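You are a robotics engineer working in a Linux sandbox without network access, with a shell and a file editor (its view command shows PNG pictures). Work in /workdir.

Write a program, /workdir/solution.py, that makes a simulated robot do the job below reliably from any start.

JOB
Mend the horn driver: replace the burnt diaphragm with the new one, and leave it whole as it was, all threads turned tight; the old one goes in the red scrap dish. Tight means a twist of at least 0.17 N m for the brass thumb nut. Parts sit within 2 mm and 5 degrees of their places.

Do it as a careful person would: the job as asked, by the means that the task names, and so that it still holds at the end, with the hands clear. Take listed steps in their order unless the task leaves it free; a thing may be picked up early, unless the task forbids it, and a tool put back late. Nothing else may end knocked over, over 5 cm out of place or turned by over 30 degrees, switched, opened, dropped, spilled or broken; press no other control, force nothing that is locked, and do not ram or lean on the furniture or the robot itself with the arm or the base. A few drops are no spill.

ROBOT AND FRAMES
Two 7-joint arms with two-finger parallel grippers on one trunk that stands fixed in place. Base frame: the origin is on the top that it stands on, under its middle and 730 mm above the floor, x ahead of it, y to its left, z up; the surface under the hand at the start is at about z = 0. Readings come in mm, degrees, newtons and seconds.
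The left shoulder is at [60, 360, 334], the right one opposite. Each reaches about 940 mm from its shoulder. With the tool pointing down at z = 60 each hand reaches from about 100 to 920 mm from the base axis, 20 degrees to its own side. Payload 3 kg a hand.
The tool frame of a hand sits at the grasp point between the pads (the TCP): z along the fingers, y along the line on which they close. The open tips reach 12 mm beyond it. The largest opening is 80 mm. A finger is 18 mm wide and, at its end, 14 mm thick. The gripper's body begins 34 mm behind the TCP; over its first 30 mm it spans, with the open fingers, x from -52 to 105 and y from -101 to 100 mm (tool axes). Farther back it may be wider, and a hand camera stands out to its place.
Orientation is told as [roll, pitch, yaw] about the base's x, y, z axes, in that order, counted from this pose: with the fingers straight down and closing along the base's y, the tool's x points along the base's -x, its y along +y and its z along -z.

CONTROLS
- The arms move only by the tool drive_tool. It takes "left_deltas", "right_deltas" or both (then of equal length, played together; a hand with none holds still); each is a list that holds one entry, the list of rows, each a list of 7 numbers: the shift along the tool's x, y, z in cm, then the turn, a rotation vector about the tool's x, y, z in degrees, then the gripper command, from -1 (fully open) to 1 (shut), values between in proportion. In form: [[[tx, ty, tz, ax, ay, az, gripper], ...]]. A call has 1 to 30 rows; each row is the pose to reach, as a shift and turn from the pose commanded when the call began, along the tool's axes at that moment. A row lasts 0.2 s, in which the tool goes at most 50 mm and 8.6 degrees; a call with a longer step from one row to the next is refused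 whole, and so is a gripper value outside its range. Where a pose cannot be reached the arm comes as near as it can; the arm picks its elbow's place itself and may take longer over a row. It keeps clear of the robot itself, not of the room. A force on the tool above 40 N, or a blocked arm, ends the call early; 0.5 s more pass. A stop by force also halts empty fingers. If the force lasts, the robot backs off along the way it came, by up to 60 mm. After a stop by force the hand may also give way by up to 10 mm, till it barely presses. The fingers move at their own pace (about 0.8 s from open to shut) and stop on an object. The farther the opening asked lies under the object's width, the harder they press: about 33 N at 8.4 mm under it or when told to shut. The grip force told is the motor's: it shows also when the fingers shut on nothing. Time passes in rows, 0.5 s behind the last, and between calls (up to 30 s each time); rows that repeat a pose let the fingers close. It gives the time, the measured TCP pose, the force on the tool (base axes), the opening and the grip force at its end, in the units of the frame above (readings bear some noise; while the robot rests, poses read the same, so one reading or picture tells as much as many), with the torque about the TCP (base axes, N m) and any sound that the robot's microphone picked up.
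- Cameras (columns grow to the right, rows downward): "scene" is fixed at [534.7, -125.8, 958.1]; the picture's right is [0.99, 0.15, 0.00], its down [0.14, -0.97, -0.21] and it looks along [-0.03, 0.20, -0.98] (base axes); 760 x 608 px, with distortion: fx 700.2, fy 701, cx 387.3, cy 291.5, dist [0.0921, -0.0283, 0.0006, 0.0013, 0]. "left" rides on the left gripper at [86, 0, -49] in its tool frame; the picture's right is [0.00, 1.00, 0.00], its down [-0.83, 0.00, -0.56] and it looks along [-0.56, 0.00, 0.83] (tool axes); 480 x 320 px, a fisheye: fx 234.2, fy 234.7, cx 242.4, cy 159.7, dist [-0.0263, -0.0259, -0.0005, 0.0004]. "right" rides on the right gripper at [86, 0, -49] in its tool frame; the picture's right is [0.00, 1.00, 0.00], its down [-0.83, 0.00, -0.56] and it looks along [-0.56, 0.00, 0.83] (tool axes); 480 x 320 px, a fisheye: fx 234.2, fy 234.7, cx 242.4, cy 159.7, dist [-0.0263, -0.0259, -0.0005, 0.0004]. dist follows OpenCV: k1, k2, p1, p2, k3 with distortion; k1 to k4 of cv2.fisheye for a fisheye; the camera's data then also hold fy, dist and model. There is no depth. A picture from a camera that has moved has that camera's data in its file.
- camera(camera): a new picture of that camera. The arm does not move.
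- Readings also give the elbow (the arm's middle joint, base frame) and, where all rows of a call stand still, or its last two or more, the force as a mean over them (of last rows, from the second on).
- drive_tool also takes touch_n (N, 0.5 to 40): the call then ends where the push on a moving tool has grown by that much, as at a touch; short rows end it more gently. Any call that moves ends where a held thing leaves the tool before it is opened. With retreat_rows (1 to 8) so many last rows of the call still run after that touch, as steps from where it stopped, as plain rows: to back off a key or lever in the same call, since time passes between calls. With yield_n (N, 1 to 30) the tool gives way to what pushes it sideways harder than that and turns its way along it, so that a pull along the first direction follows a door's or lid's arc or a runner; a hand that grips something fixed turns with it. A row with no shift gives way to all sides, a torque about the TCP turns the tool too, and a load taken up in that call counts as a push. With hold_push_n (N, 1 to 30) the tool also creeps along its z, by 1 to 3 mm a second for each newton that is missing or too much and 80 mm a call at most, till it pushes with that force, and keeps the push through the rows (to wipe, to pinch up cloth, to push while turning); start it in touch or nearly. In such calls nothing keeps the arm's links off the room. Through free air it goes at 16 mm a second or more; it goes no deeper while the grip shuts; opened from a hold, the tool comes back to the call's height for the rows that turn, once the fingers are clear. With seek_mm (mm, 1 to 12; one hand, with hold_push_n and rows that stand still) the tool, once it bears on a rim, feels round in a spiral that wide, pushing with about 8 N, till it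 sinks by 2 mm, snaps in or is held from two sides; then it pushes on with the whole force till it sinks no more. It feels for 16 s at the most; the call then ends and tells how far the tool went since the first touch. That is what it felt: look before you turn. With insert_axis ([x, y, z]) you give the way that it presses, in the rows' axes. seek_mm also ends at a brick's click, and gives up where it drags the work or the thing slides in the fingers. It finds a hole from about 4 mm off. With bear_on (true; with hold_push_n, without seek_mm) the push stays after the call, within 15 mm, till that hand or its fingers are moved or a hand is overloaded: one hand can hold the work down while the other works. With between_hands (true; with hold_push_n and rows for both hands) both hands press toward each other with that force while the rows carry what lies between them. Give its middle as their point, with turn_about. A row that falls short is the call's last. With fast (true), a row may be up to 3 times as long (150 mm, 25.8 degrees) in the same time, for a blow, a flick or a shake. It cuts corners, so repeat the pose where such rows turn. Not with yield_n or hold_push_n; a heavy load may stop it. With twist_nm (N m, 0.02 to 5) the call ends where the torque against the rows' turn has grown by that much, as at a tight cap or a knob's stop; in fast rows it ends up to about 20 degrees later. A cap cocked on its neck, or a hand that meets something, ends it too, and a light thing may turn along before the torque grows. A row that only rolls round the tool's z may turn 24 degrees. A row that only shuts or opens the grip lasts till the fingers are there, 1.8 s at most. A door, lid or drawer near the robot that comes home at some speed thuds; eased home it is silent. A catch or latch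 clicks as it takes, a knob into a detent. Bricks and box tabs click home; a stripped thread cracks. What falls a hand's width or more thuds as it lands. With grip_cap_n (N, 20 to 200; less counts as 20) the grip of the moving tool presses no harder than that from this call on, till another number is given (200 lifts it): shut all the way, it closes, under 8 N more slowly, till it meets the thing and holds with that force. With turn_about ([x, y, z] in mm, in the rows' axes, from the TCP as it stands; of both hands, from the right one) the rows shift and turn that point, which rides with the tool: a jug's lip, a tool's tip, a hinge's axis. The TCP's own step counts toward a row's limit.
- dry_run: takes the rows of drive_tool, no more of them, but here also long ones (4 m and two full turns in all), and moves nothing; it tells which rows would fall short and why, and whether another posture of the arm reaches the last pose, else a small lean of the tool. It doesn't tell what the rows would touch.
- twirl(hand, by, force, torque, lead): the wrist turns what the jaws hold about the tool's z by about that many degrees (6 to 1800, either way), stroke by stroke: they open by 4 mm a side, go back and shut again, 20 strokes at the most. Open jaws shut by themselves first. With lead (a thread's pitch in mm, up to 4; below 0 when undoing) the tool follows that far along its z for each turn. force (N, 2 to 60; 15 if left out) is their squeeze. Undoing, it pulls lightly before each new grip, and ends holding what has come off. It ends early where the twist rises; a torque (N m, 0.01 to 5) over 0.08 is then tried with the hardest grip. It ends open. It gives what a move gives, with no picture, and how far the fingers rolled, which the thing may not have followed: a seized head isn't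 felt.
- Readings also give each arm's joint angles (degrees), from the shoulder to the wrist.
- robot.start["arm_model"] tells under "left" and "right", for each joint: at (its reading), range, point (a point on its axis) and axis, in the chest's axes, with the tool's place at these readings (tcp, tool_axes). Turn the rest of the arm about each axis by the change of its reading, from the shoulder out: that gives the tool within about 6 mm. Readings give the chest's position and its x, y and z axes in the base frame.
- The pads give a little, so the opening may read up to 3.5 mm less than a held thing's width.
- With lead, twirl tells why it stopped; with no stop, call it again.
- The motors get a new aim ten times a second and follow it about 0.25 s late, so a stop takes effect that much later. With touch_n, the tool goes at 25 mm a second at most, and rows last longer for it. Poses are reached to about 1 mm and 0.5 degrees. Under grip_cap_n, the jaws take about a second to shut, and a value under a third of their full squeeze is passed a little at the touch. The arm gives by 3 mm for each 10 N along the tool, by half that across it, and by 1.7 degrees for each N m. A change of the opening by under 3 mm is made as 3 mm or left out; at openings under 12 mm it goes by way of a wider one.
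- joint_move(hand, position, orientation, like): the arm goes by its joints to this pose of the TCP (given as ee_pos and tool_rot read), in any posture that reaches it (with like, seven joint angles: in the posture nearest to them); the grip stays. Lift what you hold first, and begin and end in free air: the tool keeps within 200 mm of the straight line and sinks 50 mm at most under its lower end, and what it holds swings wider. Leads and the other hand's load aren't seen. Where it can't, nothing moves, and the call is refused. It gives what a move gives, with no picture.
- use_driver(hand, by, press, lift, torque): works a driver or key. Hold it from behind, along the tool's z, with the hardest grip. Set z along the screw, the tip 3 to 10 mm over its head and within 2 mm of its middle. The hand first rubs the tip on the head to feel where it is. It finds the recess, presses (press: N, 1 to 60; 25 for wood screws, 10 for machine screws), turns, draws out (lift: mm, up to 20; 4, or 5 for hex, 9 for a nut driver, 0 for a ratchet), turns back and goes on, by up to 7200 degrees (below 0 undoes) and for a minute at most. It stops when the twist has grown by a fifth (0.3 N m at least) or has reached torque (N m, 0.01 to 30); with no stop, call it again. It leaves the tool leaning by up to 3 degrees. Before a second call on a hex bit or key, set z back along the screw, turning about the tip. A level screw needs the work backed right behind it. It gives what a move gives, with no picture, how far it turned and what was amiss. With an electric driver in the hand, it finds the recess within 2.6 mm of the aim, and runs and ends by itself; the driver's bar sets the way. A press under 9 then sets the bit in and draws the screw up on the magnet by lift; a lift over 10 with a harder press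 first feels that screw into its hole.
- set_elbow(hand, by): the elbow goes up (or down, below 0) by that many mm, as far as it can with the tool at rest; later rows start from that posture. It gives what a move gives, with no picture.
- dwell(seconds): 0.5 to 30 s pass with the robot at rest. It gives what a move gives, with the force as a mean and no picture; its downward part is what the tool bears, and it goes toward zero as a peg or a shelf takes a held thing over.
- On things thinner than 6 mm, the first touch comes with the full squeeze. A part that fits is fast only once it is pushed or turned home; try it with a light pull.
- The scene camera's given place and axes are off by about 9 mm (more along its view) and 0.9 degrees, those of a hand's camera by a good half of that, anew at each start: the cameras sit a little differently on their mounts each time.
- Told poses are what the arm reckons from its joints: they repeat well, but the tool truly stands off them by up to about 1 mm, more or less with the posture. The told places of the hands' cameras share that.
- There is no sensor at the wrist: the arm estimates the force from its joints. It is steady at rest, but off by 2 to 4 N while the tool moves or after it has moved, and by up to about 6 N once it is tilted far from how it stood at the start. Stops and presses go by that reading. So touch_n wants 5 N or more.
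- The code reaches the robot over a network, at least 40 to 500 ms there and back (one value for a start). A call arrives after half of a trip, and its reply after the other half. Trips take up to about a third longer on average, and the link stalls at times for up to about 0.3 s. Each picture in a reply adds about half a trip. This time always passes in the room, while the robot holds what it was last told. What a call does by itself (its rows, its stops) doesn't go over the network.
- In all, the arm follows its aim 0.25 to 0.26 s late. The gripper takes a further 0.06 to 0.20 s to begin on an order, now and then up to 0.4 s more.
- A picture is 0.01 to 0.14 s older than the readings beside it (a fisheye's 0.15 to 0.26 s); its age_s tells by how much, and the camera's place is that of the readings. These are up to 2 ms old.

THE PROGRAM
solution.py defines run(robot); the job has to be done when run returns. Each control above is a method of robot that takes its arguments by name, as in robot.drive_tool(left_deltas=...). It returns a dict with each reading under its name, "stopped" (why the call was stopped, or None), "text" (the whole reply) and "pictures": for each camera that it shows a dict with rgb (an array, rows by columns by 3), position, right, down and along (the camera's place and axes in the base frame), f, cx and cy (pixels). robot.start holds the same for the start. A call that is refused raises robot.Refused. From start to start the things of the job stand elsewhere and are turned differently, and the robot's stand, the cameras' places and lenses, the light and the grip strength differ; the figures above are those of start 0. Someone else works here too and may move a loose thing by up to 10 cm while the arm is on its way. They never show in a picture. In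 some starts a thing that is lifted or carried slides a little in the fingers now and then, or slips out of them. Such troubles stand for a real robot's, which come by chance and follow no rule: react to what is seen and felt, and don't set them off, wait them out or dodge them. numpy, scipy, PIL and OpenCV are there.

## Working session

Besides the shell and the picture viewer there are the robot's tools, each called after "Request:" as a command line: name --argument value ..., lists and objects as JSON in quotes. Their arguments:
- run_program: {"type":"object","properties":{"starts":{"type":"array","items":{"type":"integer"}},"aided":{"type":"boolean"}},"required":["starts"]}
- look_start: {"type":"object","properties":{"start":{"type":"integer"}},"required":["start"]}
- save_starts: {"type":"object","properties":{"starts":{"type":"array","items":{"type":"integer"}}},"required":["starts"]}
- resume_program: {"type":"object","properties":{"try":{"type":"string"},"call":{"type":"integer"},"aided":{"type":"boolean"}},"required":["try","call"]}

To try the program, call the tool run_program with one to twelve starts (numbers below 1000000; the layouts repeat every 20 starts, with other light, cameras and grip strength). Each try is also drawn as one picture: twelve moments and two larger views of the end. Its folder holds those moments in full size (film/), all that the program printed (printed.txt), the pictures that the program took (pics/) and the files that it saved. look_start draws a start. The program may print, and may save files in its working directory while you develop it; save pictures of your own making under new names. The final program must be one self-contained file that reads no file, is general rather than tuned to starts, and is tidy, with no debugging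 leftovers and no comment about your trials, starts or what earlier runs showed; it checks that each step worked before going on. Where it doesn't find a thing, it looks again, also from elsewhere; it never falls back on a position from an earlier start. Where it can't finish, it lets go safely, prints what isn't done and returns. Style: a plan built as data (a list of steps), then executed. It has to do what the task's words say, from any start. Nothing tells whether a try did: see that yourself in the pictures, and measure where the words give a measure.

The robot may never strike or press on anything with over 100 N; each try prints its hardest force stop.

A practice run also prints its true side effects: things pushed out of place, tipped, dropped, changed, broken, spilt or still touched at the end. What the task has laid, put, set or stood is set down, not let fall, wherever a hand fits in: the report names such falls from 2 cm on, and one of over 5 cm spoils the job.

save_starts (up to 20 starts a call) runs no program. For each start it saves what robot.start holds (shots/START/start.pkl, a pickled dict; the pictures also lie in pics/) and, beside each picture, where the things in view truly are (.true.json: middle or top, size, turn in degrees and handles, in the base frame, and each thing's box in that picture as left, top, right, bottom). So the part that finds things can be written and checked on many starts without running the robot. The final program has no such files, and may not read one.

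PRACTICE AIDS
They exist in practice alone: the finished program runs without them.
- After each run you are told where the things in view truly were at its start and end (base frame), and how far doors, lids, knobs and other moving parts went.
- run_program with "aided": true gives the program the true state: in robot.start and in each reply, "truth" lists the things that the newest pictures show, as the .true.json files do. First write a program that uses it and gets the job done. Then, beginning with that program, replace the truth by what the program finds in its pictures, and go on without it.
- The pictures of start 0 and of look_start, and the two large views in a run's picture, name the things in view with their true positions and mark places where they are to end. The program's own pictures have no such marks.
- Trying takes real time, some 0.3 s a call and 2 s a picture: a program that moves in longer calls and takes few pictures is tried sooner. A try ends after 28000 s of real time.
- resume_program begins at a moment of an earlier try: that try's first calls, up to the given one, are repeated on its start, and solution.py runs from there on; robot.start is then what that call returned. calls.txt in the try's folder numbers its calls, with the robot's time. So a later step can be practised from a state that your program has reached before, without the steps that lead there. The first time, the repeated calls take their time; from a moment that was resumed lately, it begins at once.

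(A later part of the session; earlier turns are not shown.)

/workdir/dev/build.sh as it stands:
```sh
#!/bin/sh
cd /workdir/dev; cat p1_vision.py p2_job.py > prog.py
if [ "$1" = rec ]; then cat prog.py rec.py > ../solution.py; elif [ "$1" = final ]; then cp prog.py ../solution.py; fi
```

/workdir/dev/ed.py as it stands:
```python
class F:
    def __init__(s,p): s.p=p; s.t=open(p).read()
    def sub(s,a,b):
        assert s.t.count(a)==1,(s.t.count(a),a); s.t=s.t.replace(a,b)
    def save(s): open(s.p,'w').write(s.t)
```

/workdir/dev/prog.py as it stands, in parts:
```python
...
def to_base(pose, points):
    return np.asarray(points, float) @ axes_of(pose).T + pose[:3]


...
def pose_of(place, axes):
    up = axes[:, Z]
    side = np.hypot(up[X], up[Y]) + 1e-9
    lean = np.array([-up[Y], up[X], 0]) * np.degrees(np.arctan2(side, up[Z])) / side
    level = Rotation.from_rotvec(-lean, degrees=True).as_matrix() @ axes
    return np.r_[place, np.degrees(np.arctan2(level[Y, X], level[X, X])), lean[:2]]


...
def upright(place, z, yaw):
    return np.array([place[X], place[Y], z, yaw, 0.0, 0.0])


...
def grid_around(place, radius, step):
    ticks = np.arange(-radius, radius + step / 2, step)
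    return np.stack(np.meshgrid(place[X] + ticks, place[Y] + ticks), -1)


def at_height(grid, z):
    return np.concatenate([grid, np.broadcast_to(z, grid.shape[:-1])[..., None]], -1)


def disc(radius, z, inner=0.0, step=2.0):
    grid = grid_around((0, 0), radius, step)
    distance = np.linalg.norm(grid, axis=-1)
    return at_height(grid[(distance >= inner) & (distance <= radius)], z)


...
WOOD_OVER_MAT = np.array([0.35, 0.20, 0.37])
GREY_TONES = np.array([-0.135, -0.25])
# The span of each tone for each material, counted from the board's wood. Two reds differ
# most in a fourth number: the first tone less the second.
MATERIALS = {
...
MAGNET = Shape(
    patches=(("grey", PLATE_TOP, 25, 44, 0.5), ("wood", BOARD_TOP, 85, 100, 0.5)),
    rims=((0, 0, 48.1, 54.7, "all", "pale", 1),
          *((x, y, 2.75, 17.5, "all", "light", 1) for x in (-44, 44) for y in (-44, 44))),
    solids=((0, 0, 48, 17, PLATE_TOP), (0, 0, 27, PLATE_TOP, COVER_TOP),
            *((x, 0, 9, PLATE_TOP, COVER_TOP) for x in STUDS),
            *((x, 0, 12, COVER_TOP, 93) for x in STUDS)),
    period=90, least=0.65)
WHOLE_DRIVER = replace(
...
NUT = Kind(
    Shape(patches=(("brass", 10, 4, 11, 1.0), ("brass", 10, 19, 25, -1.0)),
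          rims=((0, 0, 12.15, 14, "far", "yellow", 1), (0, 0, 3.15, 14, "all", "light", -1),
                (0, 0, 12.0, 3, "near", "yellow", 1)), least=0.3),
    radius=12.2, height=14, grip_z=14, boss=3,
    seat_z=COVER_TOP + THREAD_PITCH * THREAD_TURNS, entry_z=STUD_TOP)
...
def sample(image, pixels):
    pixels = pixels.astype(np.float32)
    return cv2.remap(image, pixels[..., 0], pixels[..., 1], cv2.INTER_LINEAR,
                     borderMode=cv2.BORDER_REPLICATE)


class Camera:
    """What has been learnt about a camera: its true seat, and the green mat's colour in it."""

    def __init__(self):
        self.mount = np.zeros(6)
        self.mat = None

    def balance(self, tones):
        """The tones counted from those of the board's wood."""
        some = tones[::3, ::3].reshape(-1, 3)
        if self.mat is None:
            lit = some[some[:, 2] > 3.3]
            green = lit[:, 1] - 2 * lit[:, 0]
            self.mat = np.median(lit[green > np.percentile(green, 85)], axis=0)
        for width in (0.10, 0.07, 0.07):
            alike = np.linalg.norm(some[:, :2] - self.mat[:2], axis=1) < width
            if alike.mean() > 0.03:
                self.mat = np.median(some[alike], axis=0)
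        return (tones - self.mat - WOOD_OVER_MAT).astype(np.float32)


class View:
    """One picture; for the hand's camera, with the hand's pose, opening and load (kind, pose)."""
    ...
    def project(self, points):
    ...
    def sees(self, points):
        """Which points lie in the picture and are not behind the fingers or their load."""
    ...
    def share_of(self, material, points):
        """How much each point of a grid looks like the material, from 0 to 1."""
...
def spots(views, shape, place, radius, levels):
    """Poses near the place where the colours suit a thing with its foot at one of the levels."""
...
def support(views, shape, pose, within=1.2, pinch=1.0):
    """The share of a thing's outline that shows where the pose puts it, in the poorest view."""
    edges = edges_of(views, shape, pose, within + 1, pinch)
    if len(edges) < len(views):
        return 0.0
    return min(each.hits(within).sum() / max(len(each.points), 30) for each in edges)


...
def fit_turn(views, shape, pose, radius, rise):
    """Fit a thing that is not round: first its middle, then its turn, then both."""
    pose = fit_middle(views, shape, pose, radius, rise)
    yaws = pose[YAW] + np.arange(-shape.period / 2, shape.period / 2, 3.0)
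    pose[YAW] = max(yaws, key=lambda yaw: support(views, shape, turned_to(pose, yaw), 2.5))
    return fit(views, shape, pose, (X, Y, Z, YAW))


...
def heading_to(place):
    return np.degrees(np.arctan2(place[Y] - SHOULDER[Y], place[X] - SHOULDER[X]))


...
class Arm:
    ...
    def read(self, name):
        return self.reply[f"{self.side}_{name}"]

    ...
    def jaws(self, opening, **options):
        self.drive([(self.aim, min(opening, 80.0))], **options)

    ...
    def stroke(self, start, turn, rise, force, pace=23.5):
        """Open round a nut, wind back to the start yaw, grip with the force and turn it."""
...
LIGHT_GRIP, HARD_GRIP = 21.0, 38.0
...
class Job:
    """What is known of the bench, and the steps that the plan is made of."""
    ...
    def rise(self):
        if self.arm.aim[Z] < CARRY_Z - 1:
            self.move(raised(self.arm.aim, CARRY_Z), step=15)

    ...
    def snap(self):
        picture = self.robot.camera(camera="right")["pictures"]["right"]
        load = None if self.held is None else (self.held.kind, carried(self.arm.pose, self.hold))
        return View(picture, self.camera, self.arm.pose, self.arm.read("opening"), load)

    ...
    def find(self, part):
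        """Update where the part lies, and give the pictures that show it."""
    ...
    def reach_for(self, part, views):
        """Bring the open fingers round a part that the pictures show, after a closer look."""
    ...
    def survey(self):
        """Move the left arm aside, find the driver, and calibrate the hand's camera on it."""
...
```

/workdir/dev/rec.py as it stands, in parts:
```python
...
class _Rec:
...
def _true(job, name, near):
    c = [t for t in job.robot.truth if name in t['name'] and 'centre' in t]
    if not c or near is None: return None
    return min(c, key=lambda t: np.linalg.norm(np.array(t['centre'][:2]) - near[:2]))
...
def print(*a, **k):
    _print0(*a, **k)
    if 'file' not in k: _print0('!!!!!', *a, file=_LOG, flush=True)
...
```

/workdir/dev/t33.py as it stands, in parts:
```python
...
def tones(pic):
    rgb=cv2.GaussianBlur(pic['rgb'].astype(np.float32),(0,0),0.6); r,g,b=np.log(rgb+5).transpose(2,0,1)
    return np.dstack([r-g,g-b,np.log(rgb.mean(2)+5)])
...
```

View /workdir/pics/s303.png

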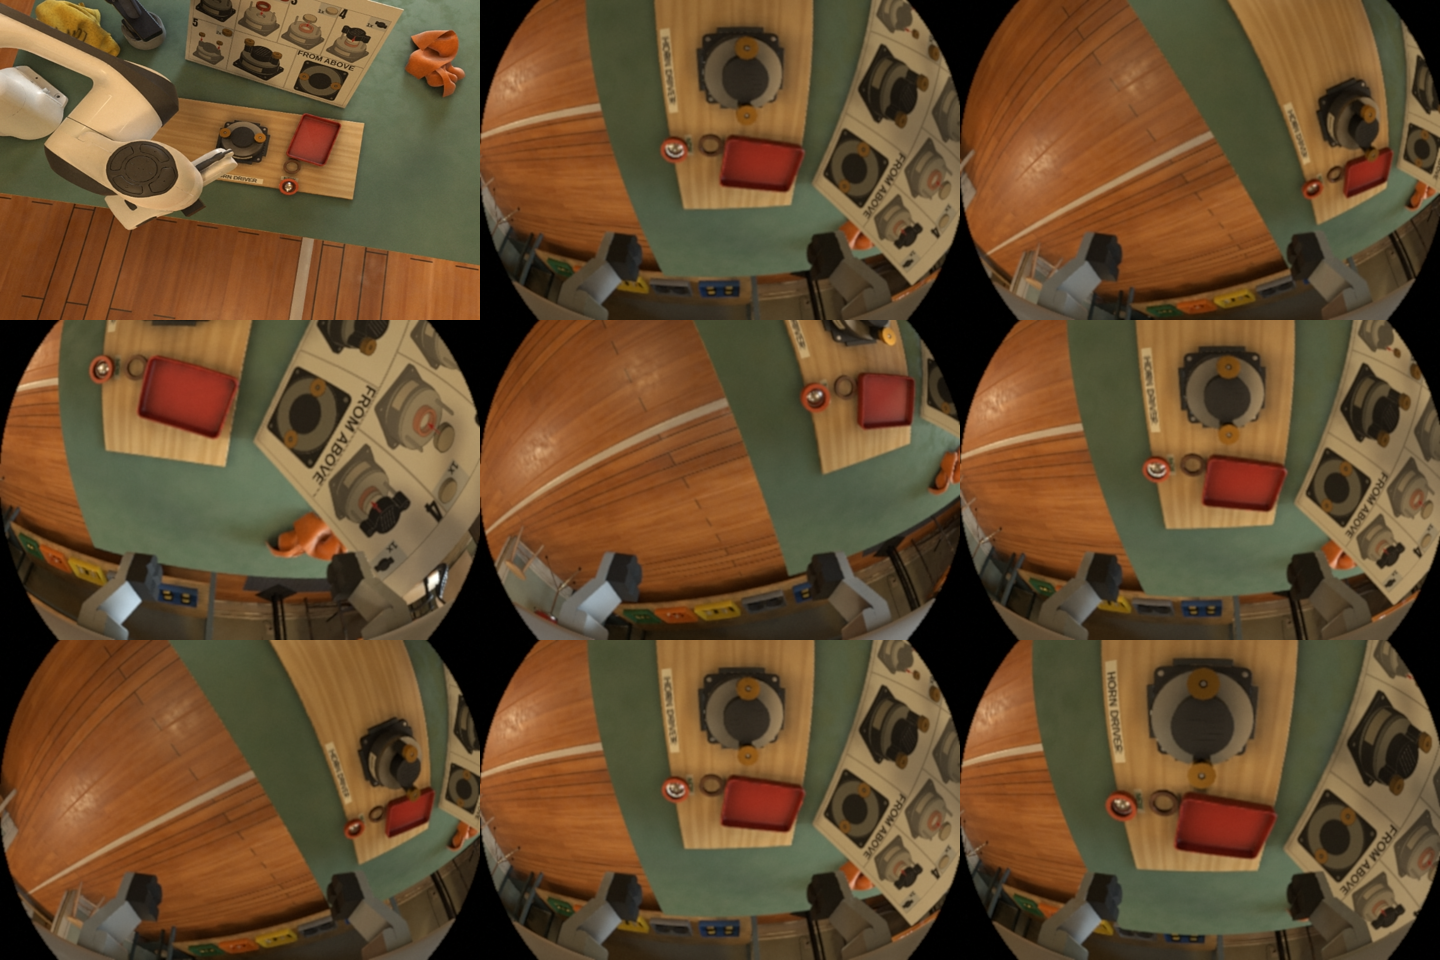

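```bash
cd /workdir/dev; cat > t54.py <<'E'
import sys,json,glob,numpy as np,prog as G
from PIL import Image
from scipy.spatial.transform import Rotation
def load(run,name):
    d='/workdir/runs/%s/pics/%s'%(run,name)
    p=json.load(open(d+'.json')); p['rgb']=np.array(Image.open(d+'.png').convert('RGB'))
    for k in('position','right','down','along'): p[k]=np.array(p[k],float)
    return p
def hand_of(p):
    C=np.array([p['right'],p['down'],p['along']]).T
    Ct=np.array([[0,1,0],[-0.83,0,-0.56],[-0.56,0,0.83]]).T; Ct=Rotation.from_matrix(Ct).as_matrix()
    T=C@Ct.T
    return G.pose_of(p['position']-T@np.array([86,0,-49.]),T@G.TOOL_AXES)
def names(run,cam): return [f.split('/')[-1][:-4] for f in sorted(glob.glob('/workdir/runs/%s/pics/*_%s.png'%(run,cam)))][1:]
if __name__=='__main__':
  for run in sys.argv[1:]:
    sc=G.Camera(); cam=G.Camera()
    for n in names(run,'scene'):
        v=G.View(load(run,n),sc); print(run,n,[np.round(s[:2]).tolist() for s in G.spots([v],G.MAGNET,G.upright((450,0),0,0),400,[0])])
    for n in names(run,'right')[:(10 if '303' in run else 2)]:
        p=load(run,n); h=hand_of(p); v=G.View(p,cam,h,80.0); place=G.upright(h,0,0)
        out=[]
        for spot in G.spots([v],G.MAGNET,place,220,[0])+[place]:
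            pose=G.fit_turn([v],G.WHOLE_DRIVER,spot,25,15)
            out.append((np.round(spot[:2]).tolist(),np.round(pose[:4],1).tolist(),round(G.support([v],G.WHOLE_DRIVER,pose),2)))
        print('  ',n,np.round(h[:4]),out)
E
python3 t54.py $(ls ../runs | grep 026_)
```

```text
026_start132 006_scene [[448.0, 22.0], [352.0, -71.0]]
   008_right [448.  22. 290.  44.] [([414.0, 8.0], [415.1, 3.8, -0.2, 44.8], np.float64(0.95)), ([448.0, 22.0], [445.1, 0.9, -24.8, 83.8], np.float64(0.34))]
   010_right [436.  26. 220.  46.] [([420.0, 12.0], [414.9, 4.7, 0.1, 44.8], np.float64(0.97)), ([436.0, 26.0], [414.9, 4.7, 0.1, 44.8], np.float64(0.97))]
026_start133 006_scene [[406.0, 28.0], [364.0, -80.0]]
   008_right [406.  28. 291.  48.] [([410.0, 6.0], [412.4, 3.4, 3.6, 45.2], np.float64(0.96)), ([406.0, 28.0], [412.4, 3.4, 3.6, 45.2], np.float64(0.96))]
   010_right [433.  25. 221.  46.] [([419.0, 11.0], [411.9, 3.2, 3.8, 45.2], np.float64(0.97)), ([433.0, 25.0], [411.9, 3.2, 3.8, 45.2], np.float64(0.97))]
026_start134 006_scene [[427.0, 10.0]]
   008_right [427.  10. 291.  45.] [([405.0, 2.0], [420.0, 10.2, -6.4, 44.9], np.float64(0.92)), ([427.0, 10.0], [420.0, 10.2, -6.4, 44.9], np.float64(0.92))]
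   011_right [442.  32. 221.  46.] [([422.0, 16.0], [420.4, 9.4, -6.7, 44.8], np.float64(0.95)), ([442.0, 32.0], [420.4, 9.4, -6.7, 44.8], np.float64(0.95))]
026_start135 006_scene [[421.0, 16.0]]
   008_right [421.  16. 290.  46.] [([405.0, 2.0], [415.6, 6.3, 3.2, 44.8], np.float64(0.93)), ([421.0, 16.0], [415.6, 6.3, 3.2, 44.8], np.float64(0.93))]
   011_right [436.  28. 221.  46.] [([422.0, 18.0], [415.6, 6.7, 3.4, 44.9], np.float64(0.96)), ([436.0, 28.0], [415.6, 6.7, 3.4, 44.9], np.float64(0.96))]
026_start136 006_scene [[421.0, 40.0], [265.0, -203.0]]
   008_right [421.  40. 291.  48.] [([417.0, 14.0], [418.4, 11.9, -8.9, 44.7], np.float64(0.97)), ([421.0, 40.0], [418.4, 11.9, -8.9, 44.8], np.float64(0.97))]
   011_right [439.  34. 221.  46.] [([405.0, 4.0], [418.2, 12.4, -9.1, 44.8], np.float64(0.95)), ([439.0, 34.0], [418.2, 12.4, -9.1, 44.8], np.float64(0.95))]
026_start137 006_scene [[418.0, 22.0], [325.0, -77.0]]
   008_right [417.  22. 291.  47.] [([409.0, 4.0], [419.5, 9.6, 0.2, 44.5], np.float64(0.96)), ([417.0, 22.0], [419.5, 9.6, 0.2, 44.5], np.float64(0.96))]
   011_right [439.  31. 221.  46.] [([425.0, 19.0], [419.5, 10.2, 0.0, 44.6], np.float64(0.96)), ([439.0, 31.0], [419.5, 10.2, 0.0, 44.6], np.float64(0.96))]
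026_start138 006_scene [[424.0, 28.0], [322.0, -191.0], [181.0, -86.0]]
   008_right [424.  28. 291.  47.] [([412.0, 8.0], [408.9, -0.9, 0.9, 45.5], np.float64(0.92)), ([424.0, 28.0], [408.9, -0.9, 0.9, 45.5], np.float64(0.92))]
   011_right [430.  21. 220.  46.] [([416.0, 11.0], [409.6, -0.1, 0.4, 45.6], np.float64(0.93)), ([430.0, 21.0], [409.6, -0.1, 0.4, 45.6], np.float64(0.93))]
026_start139 006_scene [[433.0, 10.0]]
   008_right [433.  10. 291.  45.] [([415.0, 8.0], [418.2, 6.6, -0.6, 45.1], np.float64(0.95)), ([433.0, 10.0], [418.2, 6.6, -0.6, 45.1], np.float64(0.95))]
   011_right [439.  27. 221.  46.] [([425.0, 17.0], [418.7, 7.3, -0.1, 45.1], np.float64(0.98)), ([439.0, 27.0], [418.7, 7.3, -0.1, 45.1], np.float64(0.98))]
026_start300 006_scene [[427.0, 25.0]]
   008_right [427.  25. 291.  46.] [([415.0, 13.0], [414.6, 8.6, -1.1, 44.5], np.float64(0.97)), ([427.0, 25.0], [414.6, 8.6, -1.1, 44.5], np.float64(0.97))]
   011_right [436.  31. 221.  46.] [([420.0, 19.0], [414.8, 8.9, -1.0, 44.5], np.float64(0.97)), ([436.0, 31.0], [414.8, 8.9, -1.0, 44.5], np.float64(0.97))]
026_start301 006_scene [[427.0, -20.0]]
   008_right [427. -20. 292.  43.] [([399.0, 2.0], [412.9, 9.7, 5.8, 44.4], np.float64(0.92)), ([427.0, -20.0], [436.6, -4.9, -16.1, 72.8], np.float64(0.27))]
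   010_right [434.  31. 221.  46.] [([422.0, 21.0], [412.7, 8.9, 5.9, 44.4], np.float64(0.97)), ([434.0, 31.0], [412.7, 8.9, 5.9, 44.4], np.float64(0.97))]
026_start302 006_scene [[436.0, 28.0], [376.0, -140.0]]
   008_right [436.  29. 290.  46.] [([412.0, 21.0], [407.1, 10.3, 4.7, 45.4], np.float64(0.95)), ([436.0, 29.0], [407.1, 10.3, 4.7, 45.4], np.float64(0.95))]
   010_right [427.  33. 221.  47.] [([415.0, 21.0], [407.9, 9.7, 4.7, 45.5], np.float64(0.98)), ([427.0, 33.0], [407.9, 9.7, 4.7, 45.5], np.float64(0.98))]
026_start303 006_scene []
026_start303 022_scene []
026_start303 038_scene []
   008_right [450.   1. 291.  43.] [([450.0, 1.0], [418.3, 6.9, 1.0, 45.0], np.float64(0.93))]
   011_right [ 450. -249.  291.   16.] [([450.0, -249.0], [430.2, -225.3, 7.1, -20.9], np.float64(0.11))]
   013_right [450. 201. 290.  55.] [([450.0, 201.0], [442.0, 215.9, -2.4, -54.0], np.float64(0.27))]
   016_right [ 650. -100.  292.   24.] [([650.0, -100.0], [650.4, -88.6, -23.4, 42.0], np.float64(0.15))]
   024_right [450.   1. 290.  42.] [([450.0, 1.0], [442.4, 6.2, 2.3, 44.9], np.float64(0.27))]
   027_right [ 450. -248.  291.   16.] [([450.0, -248.0], [433.2, -226.1, -4.9, -2.0], np.float64(0.13))]
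   029_right [451. 202. 289.  55.] [([451.0, 202.0], [444.4, 219.4, -8.4, -63.6], np.float64(0.24))]
   032_right [650. -99. 290.  24.] [([650.0, -99.0], [642.8, -99.9, 6.9, 89.2], np.float64(0.19))]
   040_right [450.   0. 291.  43.] [([450.0, 0.0], [417.6, 7.5, 0.5, 44.9], np.float64(0.94))]
   042_right [438.  30. 221.  46.] [([438.0, 30.0], [417.6, 8.1, 0.9, 44.9], np.float64(0.95))]
```

```bash
cd /workdir/dev; cat > t55.py <<'E'
import sys,numpy as np,prog as G,t54
D=np.array([417,7,0,45,0,0.])
for run in sys.argv[1:]:
    for cam in('scene','right'):
        c=G.Camera(); n=t54.names(run,cam)[0]; p=t54.load(run,n)
        v=G.View(p,c,None if cam=='scene' else t54.hand_of(p),80.)
        o=[]
        for m,z,i,ou,w in G.MAGNET.patches:
            P=G.to_base(D,G.disc(ou,z,i))[None]
            t=G.sample(v.tones,v.project(P))[0]
            o.append((m,np.median(t,0).round(2).tolist(),round(float(v.share_of(m,P).mean()),2)))
        print(run[4:],cam,np.round(c.mat,2),[(m,[round(x,2) for x in t],s) for m,t,s in o])
E
python3 t55.py $(ls ../runs | grep '026_\|024_')
```

```text
start120 scene [-0.04  0.33  4.81] [('grey', [-0.1, -0.21, -0.8], 0.82), ('wood', [-0.0, 0.03, -0.04], 0.6)]
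start120 right [-0.05  0.34  4.56] [('grey', [-0.13, -0.25, -0.53], 0.85), ('wood', [-0.0, 0.03, 0.01], 0.93)]
start121 scene [-0.1   0.29  4.41] [('grey', [-0.13, -0.24, -0.83], 0.78), ('wood', [0.03, 0.02, -0.1], 0.87)]
start121 right [-0.07  0.3   4.26] [('grey', [-0.13, -0.26, -0.34], 0.84), ('wood', [0.03, 0.01, 0.1], 0.92)]
start122 scene [-0.02  0.31  4.63] [('grey', [-0.1, -0.17, -0.54], 0.53), ('wood', [-0.0, 0.03, -0.02], 0.9)]
start122 right [-0.01  0.32  4.57] [('grey', [-0.13, -0.22, -0.43], 0.83), ('wood', [-0.0, 0.02, 0.02], 0.96)]
start123 scene [-0.04  0.33  4.56] [('grey', [-0.1, -0.19, -0.88], 0.68), ('wood', [0.0, 0.03, -0.13], 0.7)]
start123 right [-0.04  0.31  4.42] [('grey', [-0.13, -0.28, -0.35], 0.84), ('wood', [0.01, 0.02, 0.06], 0.84)]
start124 scene [-0.11  0.27  4.56] [('grey', [0.01, -0.02, -0.3], 0.4), ('wood', [-0.01, -0.01, -0.22], 0.6)]
start124 right [-0.13  0.28  4.47] [('grey', [-0.13, -0.25, -0.39], 0.85), ('wood', [0.0, 0.01, 0.02], 0.95)]
start125 scene [-0.05  0.27  4.64] [('grey', [-0.12, -0.25, -0.44], 0.74), ('wood', [-0.01, 0.02, -0.04], 1.0)]
start125 right [-0.04  0.28  4.56] [('grey', [-0.14, -0.27, -0.32], 0.82), ('wood', [-0.01, 0.0, 0.07], 0.95)]
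start126 scene [0.02 0.34 4.46] [('grey', [-0.1, -0.21, -0.5], 0.68), ('wood', [0.01, 0.03, -0.05], 0.95)]
start126 right [-0.07  0.31  4.31] [('grey', [-0.12, -0.25, -0.36], 0.86), ('wood', [0.01, 0.02, 0.04], 0.86)]
start127 scene [-0.05  0.34  4.49] [('grey', [-0.05, -0.14, -0.53], 0.48), ('wood', [0.03, 0.04, -0.06], 0.89)]
start127 right [-0.05  0.34  4.43] [('grey', [-0.14, -0.27, -0.39], 0.84), ('wood', [0.01, 0.02, 0.02], 0.92)]
start128 scene [-0.04  0.32  4.59] [('grey', [-0.1, -0.21, -0.41], 0.81), ('wood', [-0.01, 0.01, 0.01], 0.77)]
start128 right [0.01 0.34 4.51] [('grey', [-0.13, -0.26, -0.33], 0.82), ('wood', [-0.01, 0.01, 0.05], 0.99)]
start129 scene [-0.04  0.32  4.48] [('grey', [-0.13, -0.28, -0.87], 0.92), ('wood', [-0.0, 0.01, 0.01], 0.81)]
start129 right [-0.07  0.32  4.55] [('grey', [-0.14, -0.27, -0.33], 0.84), ('wood', [-0.0, 0.01, 0.05], 0.92)]
start130 scene [-0.12  0.23  4.56] [('grey', [-0.09, -0.21, -0.78], 0.73), ('wood', [0.06, 0.08, -0.19], 0.76)]
start130 right [-0.11  0.21  4.49] [('grey', [-0.11, -0.21, -0.5], 0.83), ('wood', [0.05, 0.07, -0.1], 0.87)]
start131 scene [-0.07  0.28  4.56] [('grey', [-0.08, -0.18, -0.54], 0.59), ('wood', [0.04, 0.08, -0.1], 0.89)]
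start131 right [-0.04  0.32  4.46] [('grey', [-0.13, -0.27, -0.37], 0.85), ('wood', [0.01, 0.02, 0.05], 0.94)]
start132 scene [-0.08  0.24  4.62] [('grey', [-0.1, -0.2, -0.58], 0.62), ('wood', [0.03, 0.03, -0.17], 0.75)]
start132 right [-0.07  0.24  4.37] [('grey', [-0.12, -0.24, -0.35], 0.82), ('wood', [0.03, 0.03, 0.03], 0.82)]
start133 scene [-0.03  0.33  4.59] [('grey', [-0.14, -0.27, -0.72], 0.83), ('wood', [-0.02, -0.02, 0.06], 0.61)]
start133 right [-0.02  0.34  4.67] [('grey', [-0.15, -0.27, -0.44], 0.83), ('wood', [-0.01, -0.01, 0.03], 0.97)]
start134 scene [-0.05  0.31  4.45] [('grey', [-0.11, -0.23, -0.56], 0.72), ('wood', [0.04, 0.08, -0.15], 0.94)]
start134 right [-0.06  0.33  4.4 ] [('grey', [-0.13, -0.27, -0.38], 0.86), ('wood', [0.02, 0.02, 0.02], 0.93)]
start135 scene [-0.08  0.28  4.56] [('grey', [-0.1, -0.2, -0.89], 0.76), ('wood', [0.0, 0.03, -0.08], 0.86)]
start135 right [-0.03  0.32  4.73] [('grey', [-0.13, -0.26, -0.42], 0.84), ('wood', [-0.01, 0.01, -0.02], 0.95)]
start136 scene [-0.06  0.28  4.64] [('grey', [-0.11, -0.21, -1.05], 0.69), ('wood', [0.04, 0.05, -0.24], 0.84)]
start136 right [-0.08  0.31  4.3 ] [('grey', [-0.14, -0.25, -0.41], 0.85), ('wood', [0.02, 0.02, -0.01], 0.84)]
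start137 scene [-0.06  0.32  4.54] [('grey', [-0.13, -0.24, -0.85], 0.75), ('wood', [0.02, 0.04, -0.07], 0.78)]
start137 right [-0.    0.34  4.36] [('grey', [-0.13, -0.26, -0.35], 0.87), ('wood', [0.01, 0.02, 0.05], 0.94)]
start138 scene [-0.05  0.33  4.57] [('grey', [-0.13, -0.27, -0.63], 0.84), ('wood', [0.0, 0.01, 0.04], 0.79)]
start138 right [-0.05  0.34  4.36] [('grey', [-0.13, -0.25, -0.3], 0.76), ('wood', [0.01, 0.01, 0.05], 0.95)]
start139 scene [-0.08  0.26  4.57] [('grey', [-0.12, -0.22, -0.53], 0.73), ('wood', [0.01, 0.06, -0.08], 0.94)]
start139 right [-0.01  0.32  4.61] [('grey', [-0.13, -0.24, -0.41], 0.84), ('wood', [0.0, 0.02, 0.05], 0.96)]
start300 scene [-0.1   0.28  4.61] [('grey', [-0.15, -0.28, -0.19], 0.81), ('wood', [-0.0, 0.01, 0.06], 0.96)]
start300 right [-0.05  0.32  4.65] [('grey', [-0.14, -0.27, -0.29], 0.84), ('wood', [-0.01, 0.0, 0.06], 0.91)]
start301 scene [-0.09  0.31  4.44] [('grey', [-0.08, -0.17, -0.58], 0.51), ('wood', [-0.02, -0.04, 0.02], 0.54)]
start301 right [-0.06  0.31  4.52] [('grey', [-0.13, -0.25, -0.27], 0.85), ('wood', [0.0, 0.0, 0.12], 0.9)]
start302 scene [-0.1   0.26  4.46] [('grey', [-0.12, -0.25, -0.47], 0.8), ('wood', [0.0, 0.01, 0.02], 0.89)]
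start302 right [-0.12  0.27  4.53] [('grey', [-0.14, -0.26, -0.42], 0.83), ('wood', [0.0, 0.0, 0.02], 0.78)]
start303 scene [-0.08  0.29  4.54] [('grey', [-0.05, -0.13, -0.72], 0.38), ('wood', [0.08, 0.12, -0.2], 0.33)]
start303 right [-0.11  0.27  4.47] [('grey', [-0.06, -0.16, -0.55], 0.54), ('wood', [0.09, 0.13, -0.14], 0.32)]
```

```bash
cd /workdir/dev; nproc; cat > t56.py <<'E'
import sys,numpy as np,prog as G,t54
from multiprocessing import Pool
D=np.array([417,7,0,45,0,0.])
P=G.at_height(G.grid_around((0,0),270,6),9).reshape(-1,3); P=P[(abs(P[:,1]+5)<100)&(np.hypot(P[:,0],P[:,1])>80)]; P=G.to_base(D,P)[None]
def one(run):
    c=G.Camera(); R=[]
    for n in t54.names(run,'right'):
        p=t54.load(run,n); v=G.View(p,c,t54.hand_of(p),80.)
        s=v.sees(P)[0]
        if s.sum()<100: continue
        t=np.median(G.sample(v.tones,v.project(P))[0][s],0)
        R.append(np.r_[t,t+c.mat+G.WOOD_OVER_MAT,c.mat])
    if len(R)<5: return run+' few'
    R=np.array(R); f=lambda a:' '.join('%5.2f'%x for x in a)
    return '%s n%3d rel med %s sd %s | rawwood med %s sd %s | mat sd %s'%(run,len(R),f(np.median(R[:,:3],0)),f(R[:,:3].std(0)),f(np.median(R[:,3:6],0)),f(R[:,3:6].std(0)),f(R[:,6:].std(0)))
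if __name__=='__main__':
    with Pool(4) as p:
        for l in p.imap(one,sys.argv[1:]): print(l,flush=True)
E
python3 t56.py $(ls ../runs | grep '026_\|024_\|025_\|020_\|013_')
```

```text
2
013_start56 n 92 rel med  0.01 -0.02 -0.09 sd  0.04  0.04  0.20 | rawwood med  0.28  0.49  4.59 sd  0.04  0.04  0.20 | mat sd  0.01  0.01  0.08
013_start57 n 55 rel med  0.01  0.00 -0.06 sd  0.13  0.04  0.16 | rawwood med  0.34  0.51  4.68 sd  0.13  0.04  0.16 | mat sd  0.01  0.00  0.07
013_start58 n 46 rel med -0.00  0.00 -0.09 sd  0.15  0.05  0.22 | rawwood med  0.30  0.52  4.85 sd  0.14  0.05  0.23 | mat sd  0.01  0.01  0.05
013_start59 n 90 rel med  0.01 -0.01 -0.13 sd  0.12  0.05  0.22 | rawwood med  0.33  0.54  4.51 sd  0.12  0.05  0.21 | mat sd  0.01  0.01  0.10
013_start60 n 92 rel med  0.01 -0.03 -0.01 sd  0.13  0.05  0.26 | rawwood med  0.30  0.51  4.61 sd  0.13  0.05  0.27 | mat sd  0.01  0.02  0.06
013_start61 n 90 rel med -0.00 -0.01 -0.07 sd  0.05  0.04  0.20 | rawwood med  0.28  0.53  4.83 sd  0.04  0.04  0.19 | mat sd  0.01  0.01  0.06
013_start62 n 93 rel med  0.02  0.01 -0.07 sd  0.11  0.04  0.23 | rawwood med  0.29  0.51  4.56 sd  0.11  0.04  0.23 | mat sd  0.01  0.00  0.06
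013_start63 n 93 rel med  0.00 -0.02 -0.08 sd  0.02  0.04  0.23 | rawwood med  0.26  0.50  4.55 sd  0.02  0.04  0.23 | mat sd  0.01  0.00  0.07
013_start64 n110 rel med  0.01  0.00 -0.04 sd  0.12  0.05  0.20 | rawwood med  0.27  0.48  4.75 sd  0.12  0.05  0.21 | mat sd  0.01  0.01  0.05
013_start65 n100 rel med  0.01  0.00 -0.05 sd  0.13  0.04  0.22 | rawwood med  0.30  0.49  4.71 sd  0.13  0.04  0.22 | mat sd  0.01  0.00  0.06
013_start66 n154 rel med  0.01  0.00 -0.10 sd  0.10  0.05  0.24 | rawwood med  0.33  0.55  4.73 sd  0.10  0.05  0.22 | mat sd  0.01  0.00  0.07
013_start70 n 90 rel med  0.01  0.00 -0.10 sd  0.06  0.04  0.22 | rawwood med  0.31  0.54  4.78 sd  0.05  0.04  0.21 | mat sd  0.01  0.01  0.06
020_start67 n100 rel med  0.01  0.00 -0.06 sd  0.14  0.05  0.21 | rawwood med  0.32  0.51  4.82 sd  0.14  0.05  0.20 | mat sd  0.01  0.01  0.06
020_start68 n131 rel med  0.02 -0.02 -0.06 sd  0.02  0.04  0.10 | rawwood med  0.32  0.55  4.70 sd  0.02  0.03  0.08 | mat sd  0.01  0.03  0.09
020_start69 n 90 rel med  0.00  0.00 -0.10 sd  0.14  0.05  0.25 | rawwood med  0.31  0.51  4.76 sd  0.14  0.05  0.25 | mat sd  0.01  0.01  0.05
020_start71 n103 rel med  0.01  0.00 -0.07 sd  0.13  0.04  0.21 | rawwood med  0.29  0.52  4.75 sd  0.13  0.04  0.21 | mat sd  0.01  0.01  0.05
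020_start72 n 78 rel med  0.01 -0.01 -0.06 sd  0.05  0.04  0.15 | rawwood med  0.37  0.54  4.67 sd  0.05  0.04  0.13 | mat sd  0.00  0.01  0.08
020_start73 n 90 rel med  0.01  0.00 -0.05 sd  0.13  0.05  0.22 | rawwood med  0.30  0.51  4.82 sd  0.13  0.05  0.23 | mat sd  0.01  0.01  0.05
020_start74 n 92 rel med  0.01 -0.01 -0.16 sd  0.02  0.04  0.22 | rawwood med  0.31  0.47  4.69 sd  0.02  0.04  0.23 | mat sd  0.01  0.01  0.09
020_start75 n102 rel med  0.01 -0.01 -0.08 sd  0.02  0.04  0.23 | rawwood med  0.30  0.50  4.71 sd  0.02  0.04  0.22 | mat sd  0.01  0.01  0.05
020_start76 n 92 rel med  0.02 -0.00 -0.07 sd  0.03  0.03  0.21 | rawwood med  0.34  0.56  4.67 sd  0.03  0.03  0.22 | mat sd  0.01  0.01  0.06
020_start77 n105 rel med  0.01 -0.00 -0.04 sd  0.13  0.04  0.23 | rawwood med  0.35  0.51  4.72 sd  0.13  0.04  0.22 | mat sd  0.00  0.00  0.06
020_start78 n 90 rel med  0.01 -0.00 -0.09 sd  0.13  0.04  0.24 | rawwood med  0.30  0.48  4.68 sd  0.13  0.05  0.22 | mat sd  0.01  0.01  0.07
020_start86 n 90 rel med  0.01 -0.01 -0.20 sd  0.12  0.05  0.25 | rawwood med  0.30  0.47  4.63 sd  0.12  0.05  0.22 | mat sd  0.00  0.00  0.12
024_start120 n 94 rel med  0.00 -0.00 -0.07 sd  0.13  0.04  0.19 | rawwood med  0.30  0.53  4.83 sd  0.13  0.04  0.19 | mat sd  0.01  0.01  0.06
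024_start121 n 88 rel med  0.03  0.00 -0.09 sd  0.14  0.05  0.23 | rawwood med  0.32  0.49  4.39 sd  0.14  0.05  0.24 | mat sd  0.01  0.01  0.10
024_start122 n 90 rel med  0.01 -0.01 -0.16 sd  0.12  0.04  0.19 | rawwood med  0.35  0.50  4.71 sd  0.12  0.04  0.17 | mat sd  0.01  0.01  0.10
024_start123 n 88 rel med  0.02 -0.02 -0.14 sd  0.02  0.04  0.14 | rawwood med  0.33  0.50  4.64 sd  0.02  0.03  0.16 | mat sd  0.01  0.01  0.07
024_start124 n 97 rel med  0.01  0.01 -0.08 sd  0.11  0.04  0.20 | rawwood med  0.23  0.49  4.69 sd  0.11  0.04  0.19 | mat sd  0.01  0.00  0.07
024_start125 n 93 rel med -0.00 -0.00 -0.06 sd  0.14  0.04  0.19 | rawwood med  0.32  0.47  4.84 sd  0.14  0.04  0.20 | mat sd  0.00  0.00  0.06
024_start126 n 88 rel med  0.02  0.01 -0.05 sd  0.09  0.04  0.17 | rawwood med  0.30  0.52  4.58 sd  0.08  0.04  0.16 | mat sd  0.01  0.01  0.07
024_start127 n 91 rel med  0.01  0.01 -0.06 sd  0.13  0.04  0.20 | rawwood med  0.31  0.54  4.67 sd  0.13  0.04  0.20 | mat sd  0.01  0.01  0.06
024_start128 n 90 rel med -0.00 -0.00 -0.06 sd  0.02  0.03  0.19 | rawwood med  0.36  0.53  4.78 sd  0.02  0.03  0.19 | mat sd  0.01  0.00  0.06
024_start129 n 88 rel med  0.01 -0.00 -0.09 sd  0.13  0.04  0.18 | rawwood med  0.29  0.51  4.78 sd  0.13  0.04  0.18 | mat sd  0.01  0.00  0.05
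024_start130 n 88 rel med  0.03 -0.00 -0.08 sd  0.06  0.04  0.20 | rawwood med  0.30  0.46  4.60 sd  0.05  0.05  0.18 | mat sd  0.02  0.03  0.11
024_start131 n 91 rel med  0.02 -0.00 -0.07 sd  0.14  0.04  0.22 | rawwood med  0.33  0.52  4.68 sd  0.13  0.04  0.21 | mat sd  0.01  0.02  0.07
025_start212 n130 rel med  0.01 -0.01 -0.05 sd  0.04  0.02  0.06 | rawwood med  0.32  0.50  4.80 sd  0.04  0.02  0.06 | mat sd  0.01  0.01  0.06
025_start213 n104 rel med  0.02  0.01 -0.06 sd  0.12  0.04  0.18 | rawwood med  0.32  0.54  4.64 sd  0.12  0.04  0.17 | mat sd  0.01  0.01  0.06
025_start214 n 99 rel med  0.00 -0.01 -0.11 sd  0.02  0.03  0.19 | rawwood med  0.32  0.52  4.83 sd  0.02  0.03  0.19 | mat sd  0.01  0.01  0.06
025_start215 n 35 rel med  0.02 -0.01 -0.10 sd  0.01  0.01  0.08 | rawwood med  0.29  0.50  4.69 sd  0.01  0.01  0.08 | mat sd  0.01  0.01  0.07
025_start216 n102 rel med  0.02 -0.03 -0.17 sd  0.10  0.04  0.23 | rawwood med  0.32  0.51  4.64 sd  0.09  0.04  0.19 | mat sd  0.02  0.02  0.16
025_start217 n101 rel med  0.02  0.00 -0.12 sd  0.10  0.04  0.22 | rawwood med  0.33  0.55  4.61 sd  0.10  0.04  0.17 | mat sd  0.01  0.02  0.15
025_start218 n146 rel med  0.00 -0.01 -0.06 sd  0.12  0.03  0.19 | rawwood med  0.30  0.51  4.76 sd  0.12  0.04  0.18 | mat sd  0.01  0.01  0.08
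025_start219 n117 rel med  0.01  0.01 -0.07 sd  0.12  0.04  0.20 | rawwood med  0.31  0.53  4.80 sd  0.12  0.04  0.19 | mat sd  0.01  0.01  0.07
025_start223 n134 rel med  0.02 -0.01 -0.03 sd  0.02  0.03  0.14 | rawwood med  0.36  0.56  4.62 sd  0.02  0.03  0.15 | mat sd  0.01  0.01  0.07
025_start224 n 98 rel med  0.00 -0.00 -0.06 sd  0.05  0.03  0.16 | rawwood med  0.35  0.57  4.89 sd  0.04  0.03  0.15 | mat sd  0.01  0.02  0.08
025_start226 n 93 rel med  0.02  0.01 -0.08 sd  0.18  0.04  0.23 | rawwood med  0.36  0.56  4.65 sd  0.17  0.05  0.19 | mat sd  0.01  0.01  0.12
025_start230 n110 rel med  0.04  0.01 -0.11 sd  0.03  0.03  0.15 | rawwood med  0.35  0.53  4.48 sd  0.02  0.04  0.15 | mat sd  0.01  0.01  0.07
026_start132 n 91 rel med  0.03 -0.00 -0.09 sd  0.02  0.03  0.19 | rawwood med  0.32  0.45  4.54 sd  0.02  0.04  0.18 | mat sd  0.01  0.01  0.09
026_start133 n 90 rel med  0.00 -0.02 -0.23 sd  0.12  0.04  0.21 | rawwood med  0.34  0.52  4.73 sd  0.12  0.04  0.18 | mat sd  0.00  0.00  0.13
026_start134 n 97 rel med  0.02 -0.01 -0.05 sd  0.02  0.03  0.16 | rawwood med  0.32  0.52  4.67 sd  0.01  0.03  0.17 | mat sd  0.01  0.01  0.05
026_start135 n109 rel med -0.00 -0.02 -0.09 sd  0.02  0.04  0.16 | rawwood med  0.32  0.50  4.93 sd  0.02  0.04  0.15 | mat sd  0.01  0.01  0.06
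026_start136 n 95 rel med  0.02 -0.02 -0.08 sd  0.03  0.04  0.17 | rawwood med  0.29  0.48  4.54 sd  0.02  0.03  0.16 | mat sd  0.01  0.02  0.10
026_start137 n 88 rel med  0.02  0.01 -0.08 sd  0.10  0.03  0.18 | rawwood med  0.37  0.55  4.57 sd  0.10  0.04  0.17 | mat sd  0.01  0.01  0.07
026_start138 n 88 rel med  0.02  0.00 -0.07 sd  0.14  0.05  0.20 | rawwood med  0.31  0.53  4.67 sd  0.14  0.05  0.20 | mat sd  0.01  0.01  0.05
026_start139 n 94 rel med  0.01 -0.00 -0.11 sd  0.11  0.04  0.18 | rawwood med  0.36  0.51  4.74 sd  0.10  0.04  0.16 | mat sd  0.01  0.01  0.10
026_start300 n 91 rel med  0.00 -0.00 -0.09 sd  0.14  0.04  0.18 | rawwood med  0.30  0.51  4.82 sd  0.13  0.04  0.16 | mat sd  0.01  0.00  0.06
026_start301 n 88 rel med  0.01 -0.01 -0.11 sd  0.14  0.04  0.21 | rawwood med  0.30  0.49  4.72 sd  0.13  0.05  0.19 | mat sd  0.01  0.01  0.10
026_start302 n 88 rel med  0.02 -0.00 -0.11 sd  0.14  0.05  0.20 | rawwood med  0.25  0.46  4.68 sd  0.14  0.05  0.19 | mat sd  0.01  0.00  0.05
026_start303 n 96 rel med  0.02 -0.02 -0.04 sd  0.03  0.06  0.18 | rawwood med  0.33  0.57  4.60 sd  0.01  0.04  0.19 | mat sd  0.02  0.04  0.10
```

```bash
cd /workdir/dev; cat > t57.py <<'E'
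import sys,numpy as np,prog as G,t54,pickle
from multiprocessing import Pool
D=np.array([417,7,0,45,0,0.])
P=G.at_height(G.grid_around((0,0),270,6),9).reshape(-1,3); P=P[(abs(P[:,1]+5)<100)&(np.hypot(P[:,0],P[:,1])>80)]; P=G.to_base(D,P)[None]
S=np.array([.6,.8]); A=np.array([.8,-.6])
def one(run):
    R=[]
    for cam in('scene','right'):
      c=G.Camera()
      for n in t54.names(run,cam):
        p=t54.load(run,n); v=G.View(p,c,t54.hand_of(p) if cam=='right' else None,80.)
        s=v.sees(P)[0]
        t=G.sample(v.tones,v.project(P))[0][s]; t=t[abs(t[:,:2]@A)<0.1]
        true=np.median(t[:,:2]@S) if len(t)>100 else np.nan
        some=v.tones[::3,::3].reshape(-1,3); w=some[:,:2]@S; a=some[:,:2]@A
        m=(abs(a)<0.04)&(w>-0.06)&(w<0.25)&(some[:,2]>-0.6)
        R.append((run,n,true,np.median(w[m]) if m.any() else 0,m.mean()))
    return R
if __name__=='__main__':
    with Pool(2) as p: R=sum(p.map(one,sys.argv[1:]),[])
    pickle.dump(R,open('/tmp/sheen.pk','wb'))
    T=np.array([r[2:] for r in R]); print(len(T))
    for lo,hi in((-1,0),(0,.04),(.04,.06),(.06,.08),(.08,.1),(.1,.13),(.13,.3)):
        k=(T[:,1]>lo)&(T[:,1]<=hi)&(T[:,2]>0.03); print(lo,hi,k.sum(),np.nanpercentile(T[k,0],[0,5,50,95,100]).round(2) if k.any() else '')
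    print('missed',[(r[0],r[1],round(r[2],2),round(r[3],2),round(r[4],3)) for r in R if r[2]>0.09 and (r[4]<=0.03 or r[3]<r[2]-0.04)])
    import collections; print(collections.Counter(r[0] for r in R if r[3]>0.08 and r[4]>0.03))
E
python3 t57.py $(ls ../runs | grep '026_\|024_\|025_\|020_\|013_')
```

```text
5805
-1 0 1310 [-0.27 -0.16 -0.01  0.01  0.02]
0 0.04 4157 [-0.26 -0.04  0.01  0.03  0.06]
0.04 0.06 213 [-0.21 -0.    0.04  0.06  0.07]
0.06 0.08 71 [-0.18 -0.02  0.06  0.08  0.09]
0.08 0.1 27 [0.03 0.04 0.08 0.1  0.1 ]
0.1 0.13 15 [0.01 0.01 0.11 0.13 0.14]
0.13 0.3 8 [0.08 0.1  0.14 0.16 0.16]
missed []
Counter({'026_start303': 19, '020_start68': 15, '024_start130': 7, '025_start217': 3, '025_start216': 2, '013_start60': 1, '024_start131': 1, '025_start212': 1, '026_start136': 1})
```

```bash
cd /workdir/dev; cat > /tmp/e.py <<'E'
from ed import F
j=F('p1_vision.py')
j.sub('''GREY_TONES = np.array([-0.135, -0.25])
''','''GREY_TONES = np.array([-0.135, -0.25])
WARMER, REDDER = np.array([0.6, 0.8]), np.array([0.8, -0.6])  # two ways in the first two tones
''')
j.sub('''        return (tones - self.mat - WOOD_OVER_MAT).astype(np.float32)
''','''        wood = self.mat + WOOD_OVER_MAT
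        return (tones - wood - sheen_in(some - wood)).astype(np.float32)
''')
j.sub('''class Camera:
''','''def sheen_in(tones):
    """How much too warm the wood looks in tones that go by a mat with a bluish sheen."""
    warmth, redness = tones[:, :2] @ WARMER, tones[:, :2] @ REDDER
    wood = (warmth > -0.06) & (warmth < 0.25) & (np.abs(redness) < 0.04) & (tones[:, 2] > -0.6)
    excess = np.median(warmth[wood]) - 0.04 if wood.mean() > 0.03 else 0.0
    return np.r_[max(excess, 0.0) * WARMER, 0.0]


class Camera:
''')
j.sub('period=90, least=0.65)','period=90, least=0.6)')
j.save()
E
PYTHONPATH=. python3 /tmp/e.py; ./build.sh; awk 'length>100' prog.py; python3 t54.py 026_start303 026_start301 024_start130 020_start68 | cut -c1-220;  python3 t55.py 026_start303 024_start130 020_start68
cat > x6.py <<'E'
def run(robot):
    job=Job(_Rec(robot)); job.robot.job=job
    job.left.aim=job.left.pose
    job.survey()
    for name in ('near nut','far nut'):
        nut=job.parts[name]
        views=job.find(nut); print(name,'true',_true(job,'thumb nut',nut.pose).get('yaw'),nut.pose.round(1))
        job.reach_for(nut,views)
        start=heading_to(job.arm.aim)+30
        for count,turn in enumerate((2,3,4,6,8,10,12,12)):
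            job.arm.stroke(start-7*count,-turn,0.0,HARD_GRIP,pace=2)
            loaded=job.arm.read('torque')[Z]
            job.arm.jaws(2*NUT.radius+10); tw=loaded-job.arm.read('torque')[Z]
            job.snap(); t=_true(job,'thumb nut',nut.pose)
            print(name,'turn',turn,'twist',round(tw,3),'true yaw',t and t.get('yaw'))
        job.rise()
E
cat prog.py rec.py x6.py > ../solution.py
```

```text
026_start303 006_scene [[442.0, 19.0], [238.0, -98.0]]
026_start303 022_scene [[412.0, -11.0], [292.0, -86.0]]
026_start303 038_scene [[289.0, -95.0], [385.0, -35.0], [457.0, 16.0]]
   008_right [450.   1. 291.  43.] [([418.0, 11.0], [418.3, 6.9, 1.0, 45.0], np.float64(0.94)), ([450.0, 1.0], [418.3, 6.9, 1.0, 45.0], np.float64(0.94))]
   011_right [ 450. -249.  291.   16.] [([406.0, -35.0], [414.6, -24.4, -22.4, -25.5], np.float64(0.36)), ([450.0, -249.0], [435.3, -225.6, -11.2, -20.8], np.float64(0.09))]
   013_right [450. 201. 290.  55.] [([450.0, 201.0], [444.8, 219.1, -11.5, -64.5], np.float64(0.3))]
   016_right [ 650. -100.  292.   24.] [([650.0, -100.0], [650.6, -88.9, -23.5, 42.4], np.float64(0.15))]
   024_right [450.   1. 290.  42.] [([418.0, 11.0], [416.8, 7.3, 0.1, 44.9], np.float64(0.95)), ([450.0, 1.0], [416.8, 7.3, 0.1, 45.0], np.float64(0.95))]
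   027_right [ 450. -248.  291.   16.] [([404.0, -34.0], [412.8, -26.7, -20.2, 18.3], np.float64(0.34)), ([450.0, -248.0], [441.4, -235.1, 11.6, -16.4], np.float64(0.12))]
   029_right [451. 202. 289.  55.] [([451.0, 202.0], [447.5, 229.8, -27.7, -61.3], np.float64(0.24))]
   032_right [650. -99. 290.  24.] [([650.0, -99.0], [643.1, -99.7, 5.9, 89.0], np.float64(0.19))]
   040_right [450.   0. 291.  43.] [([418.0, 12.0], [417.6, 7.5, 0.4, 45.0], np.float64(0.94)), ([450.0, 0.0], [417.6, 7.4, 0.5, 45.0], np.float64(0.94))]
   042_right [438.  30. 221.  46.] [([422.0, 16.0], [417.6, 8.1, 0.9, 44.9], np.float64(0.96)), ([438.0, 30.0], [417.6, 8.1, 0.9, 44.9], np.float64(0.96))]
026_start301 006_scene [[427.0, -20.0]]
   008_right [427. -20. 292.  43.] [([399.0, 2.0], [412.9, 9.7, 5.8, 44.4], np.float64(0.92)), ([427.0, -20.0], [436.6, -4.9, -16.1, 72.8], np.float64(0.27))]
   010_right [434.  31. 221.  46.] [([422.0, 21.0], [412.7, 8.9, 5.9, 44.4], np.float64(0.97)), ([434.0, 31.0], [412.7, 8.9, 5.9, 44.4], np.float64(0.97))]
024_start130 006_scene [[412.0, 7.0], [304.0, -131.0], [226.0, -176.0]]
   008_right [415.   7. 291.  46.] [([405.0, -5.0], [417.5, 4.5, 5.0, 45.1], np.float64(0.92)), ([415.0, 7.0], [417.5, 4.5, 5.0, 45.1], np.float64(0.92))]
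   011_right [438.  26. 221.  46.] [([426.0, 16.0], [417.3, 4.5, 5.0, 45.0], np.float64(0.98)), ([438.0, 26.0], [417.3, 4.5, 5.0, 45.0], np.float64(0.98))]
020_start68 006_scene [[421.0, 16.0], [358.0, -233.0]]
   008_right [424.  16. 291.  46.] [([414.0, 2.0], [422.6, 5.1, -8.2, 44.6], np.float64(0.92)), ([424.0, 16.0], [422.6, 5.1, -8.2, 44.6], np.float64(0.92))]
   011_right [444.  26. 221.  45.] [([422.0, 6.0], [422.1, 4.6, -7.9, 44.7], np.float64(0.95)), ([444.0, 26.0], [422.1, 4.6, -7.9, 44.7], np.float64(0.95))]
start303 scene [-0.08  0.29  4.54] [('grey', [-0.11, -0.21, -0.72], 0.64), ('wood', [0.02, 0.04, -0.2], 0.79)]
start303 right [-0.11  0.27  4.47] [('grey', [-0.12, -0.24, -0.55], 0.84), ('wood', [0.03, 0.05, -0.14], 0.94)]
start130 scene [-0.12  0.23  4.56] [('grey', [-0.13, -0.25, -0.78], 0.83), ('wood', [0.03, 0.03, -0.19], 0.95)]
start130 right [-0.11  0.21  4.49] [('grey', [-0.13, -0.24, -0.5], 0.85), ('wood', [0.03, 0.04, -0.1], 0.95)]
start68 scene [-0.1   0.28  4.63] [('grey', [-0.13, -0.25, -0.52], 0.87), ('wood', [0.01, 0.07, -0.1], 0.94)]
start68 right [-0.04  0.39  4.36] [('grey', [-0.12, -0.27, -0.39], 0.84), ('wood', [0.01, 0.02, 0.08], 0.96)]
```

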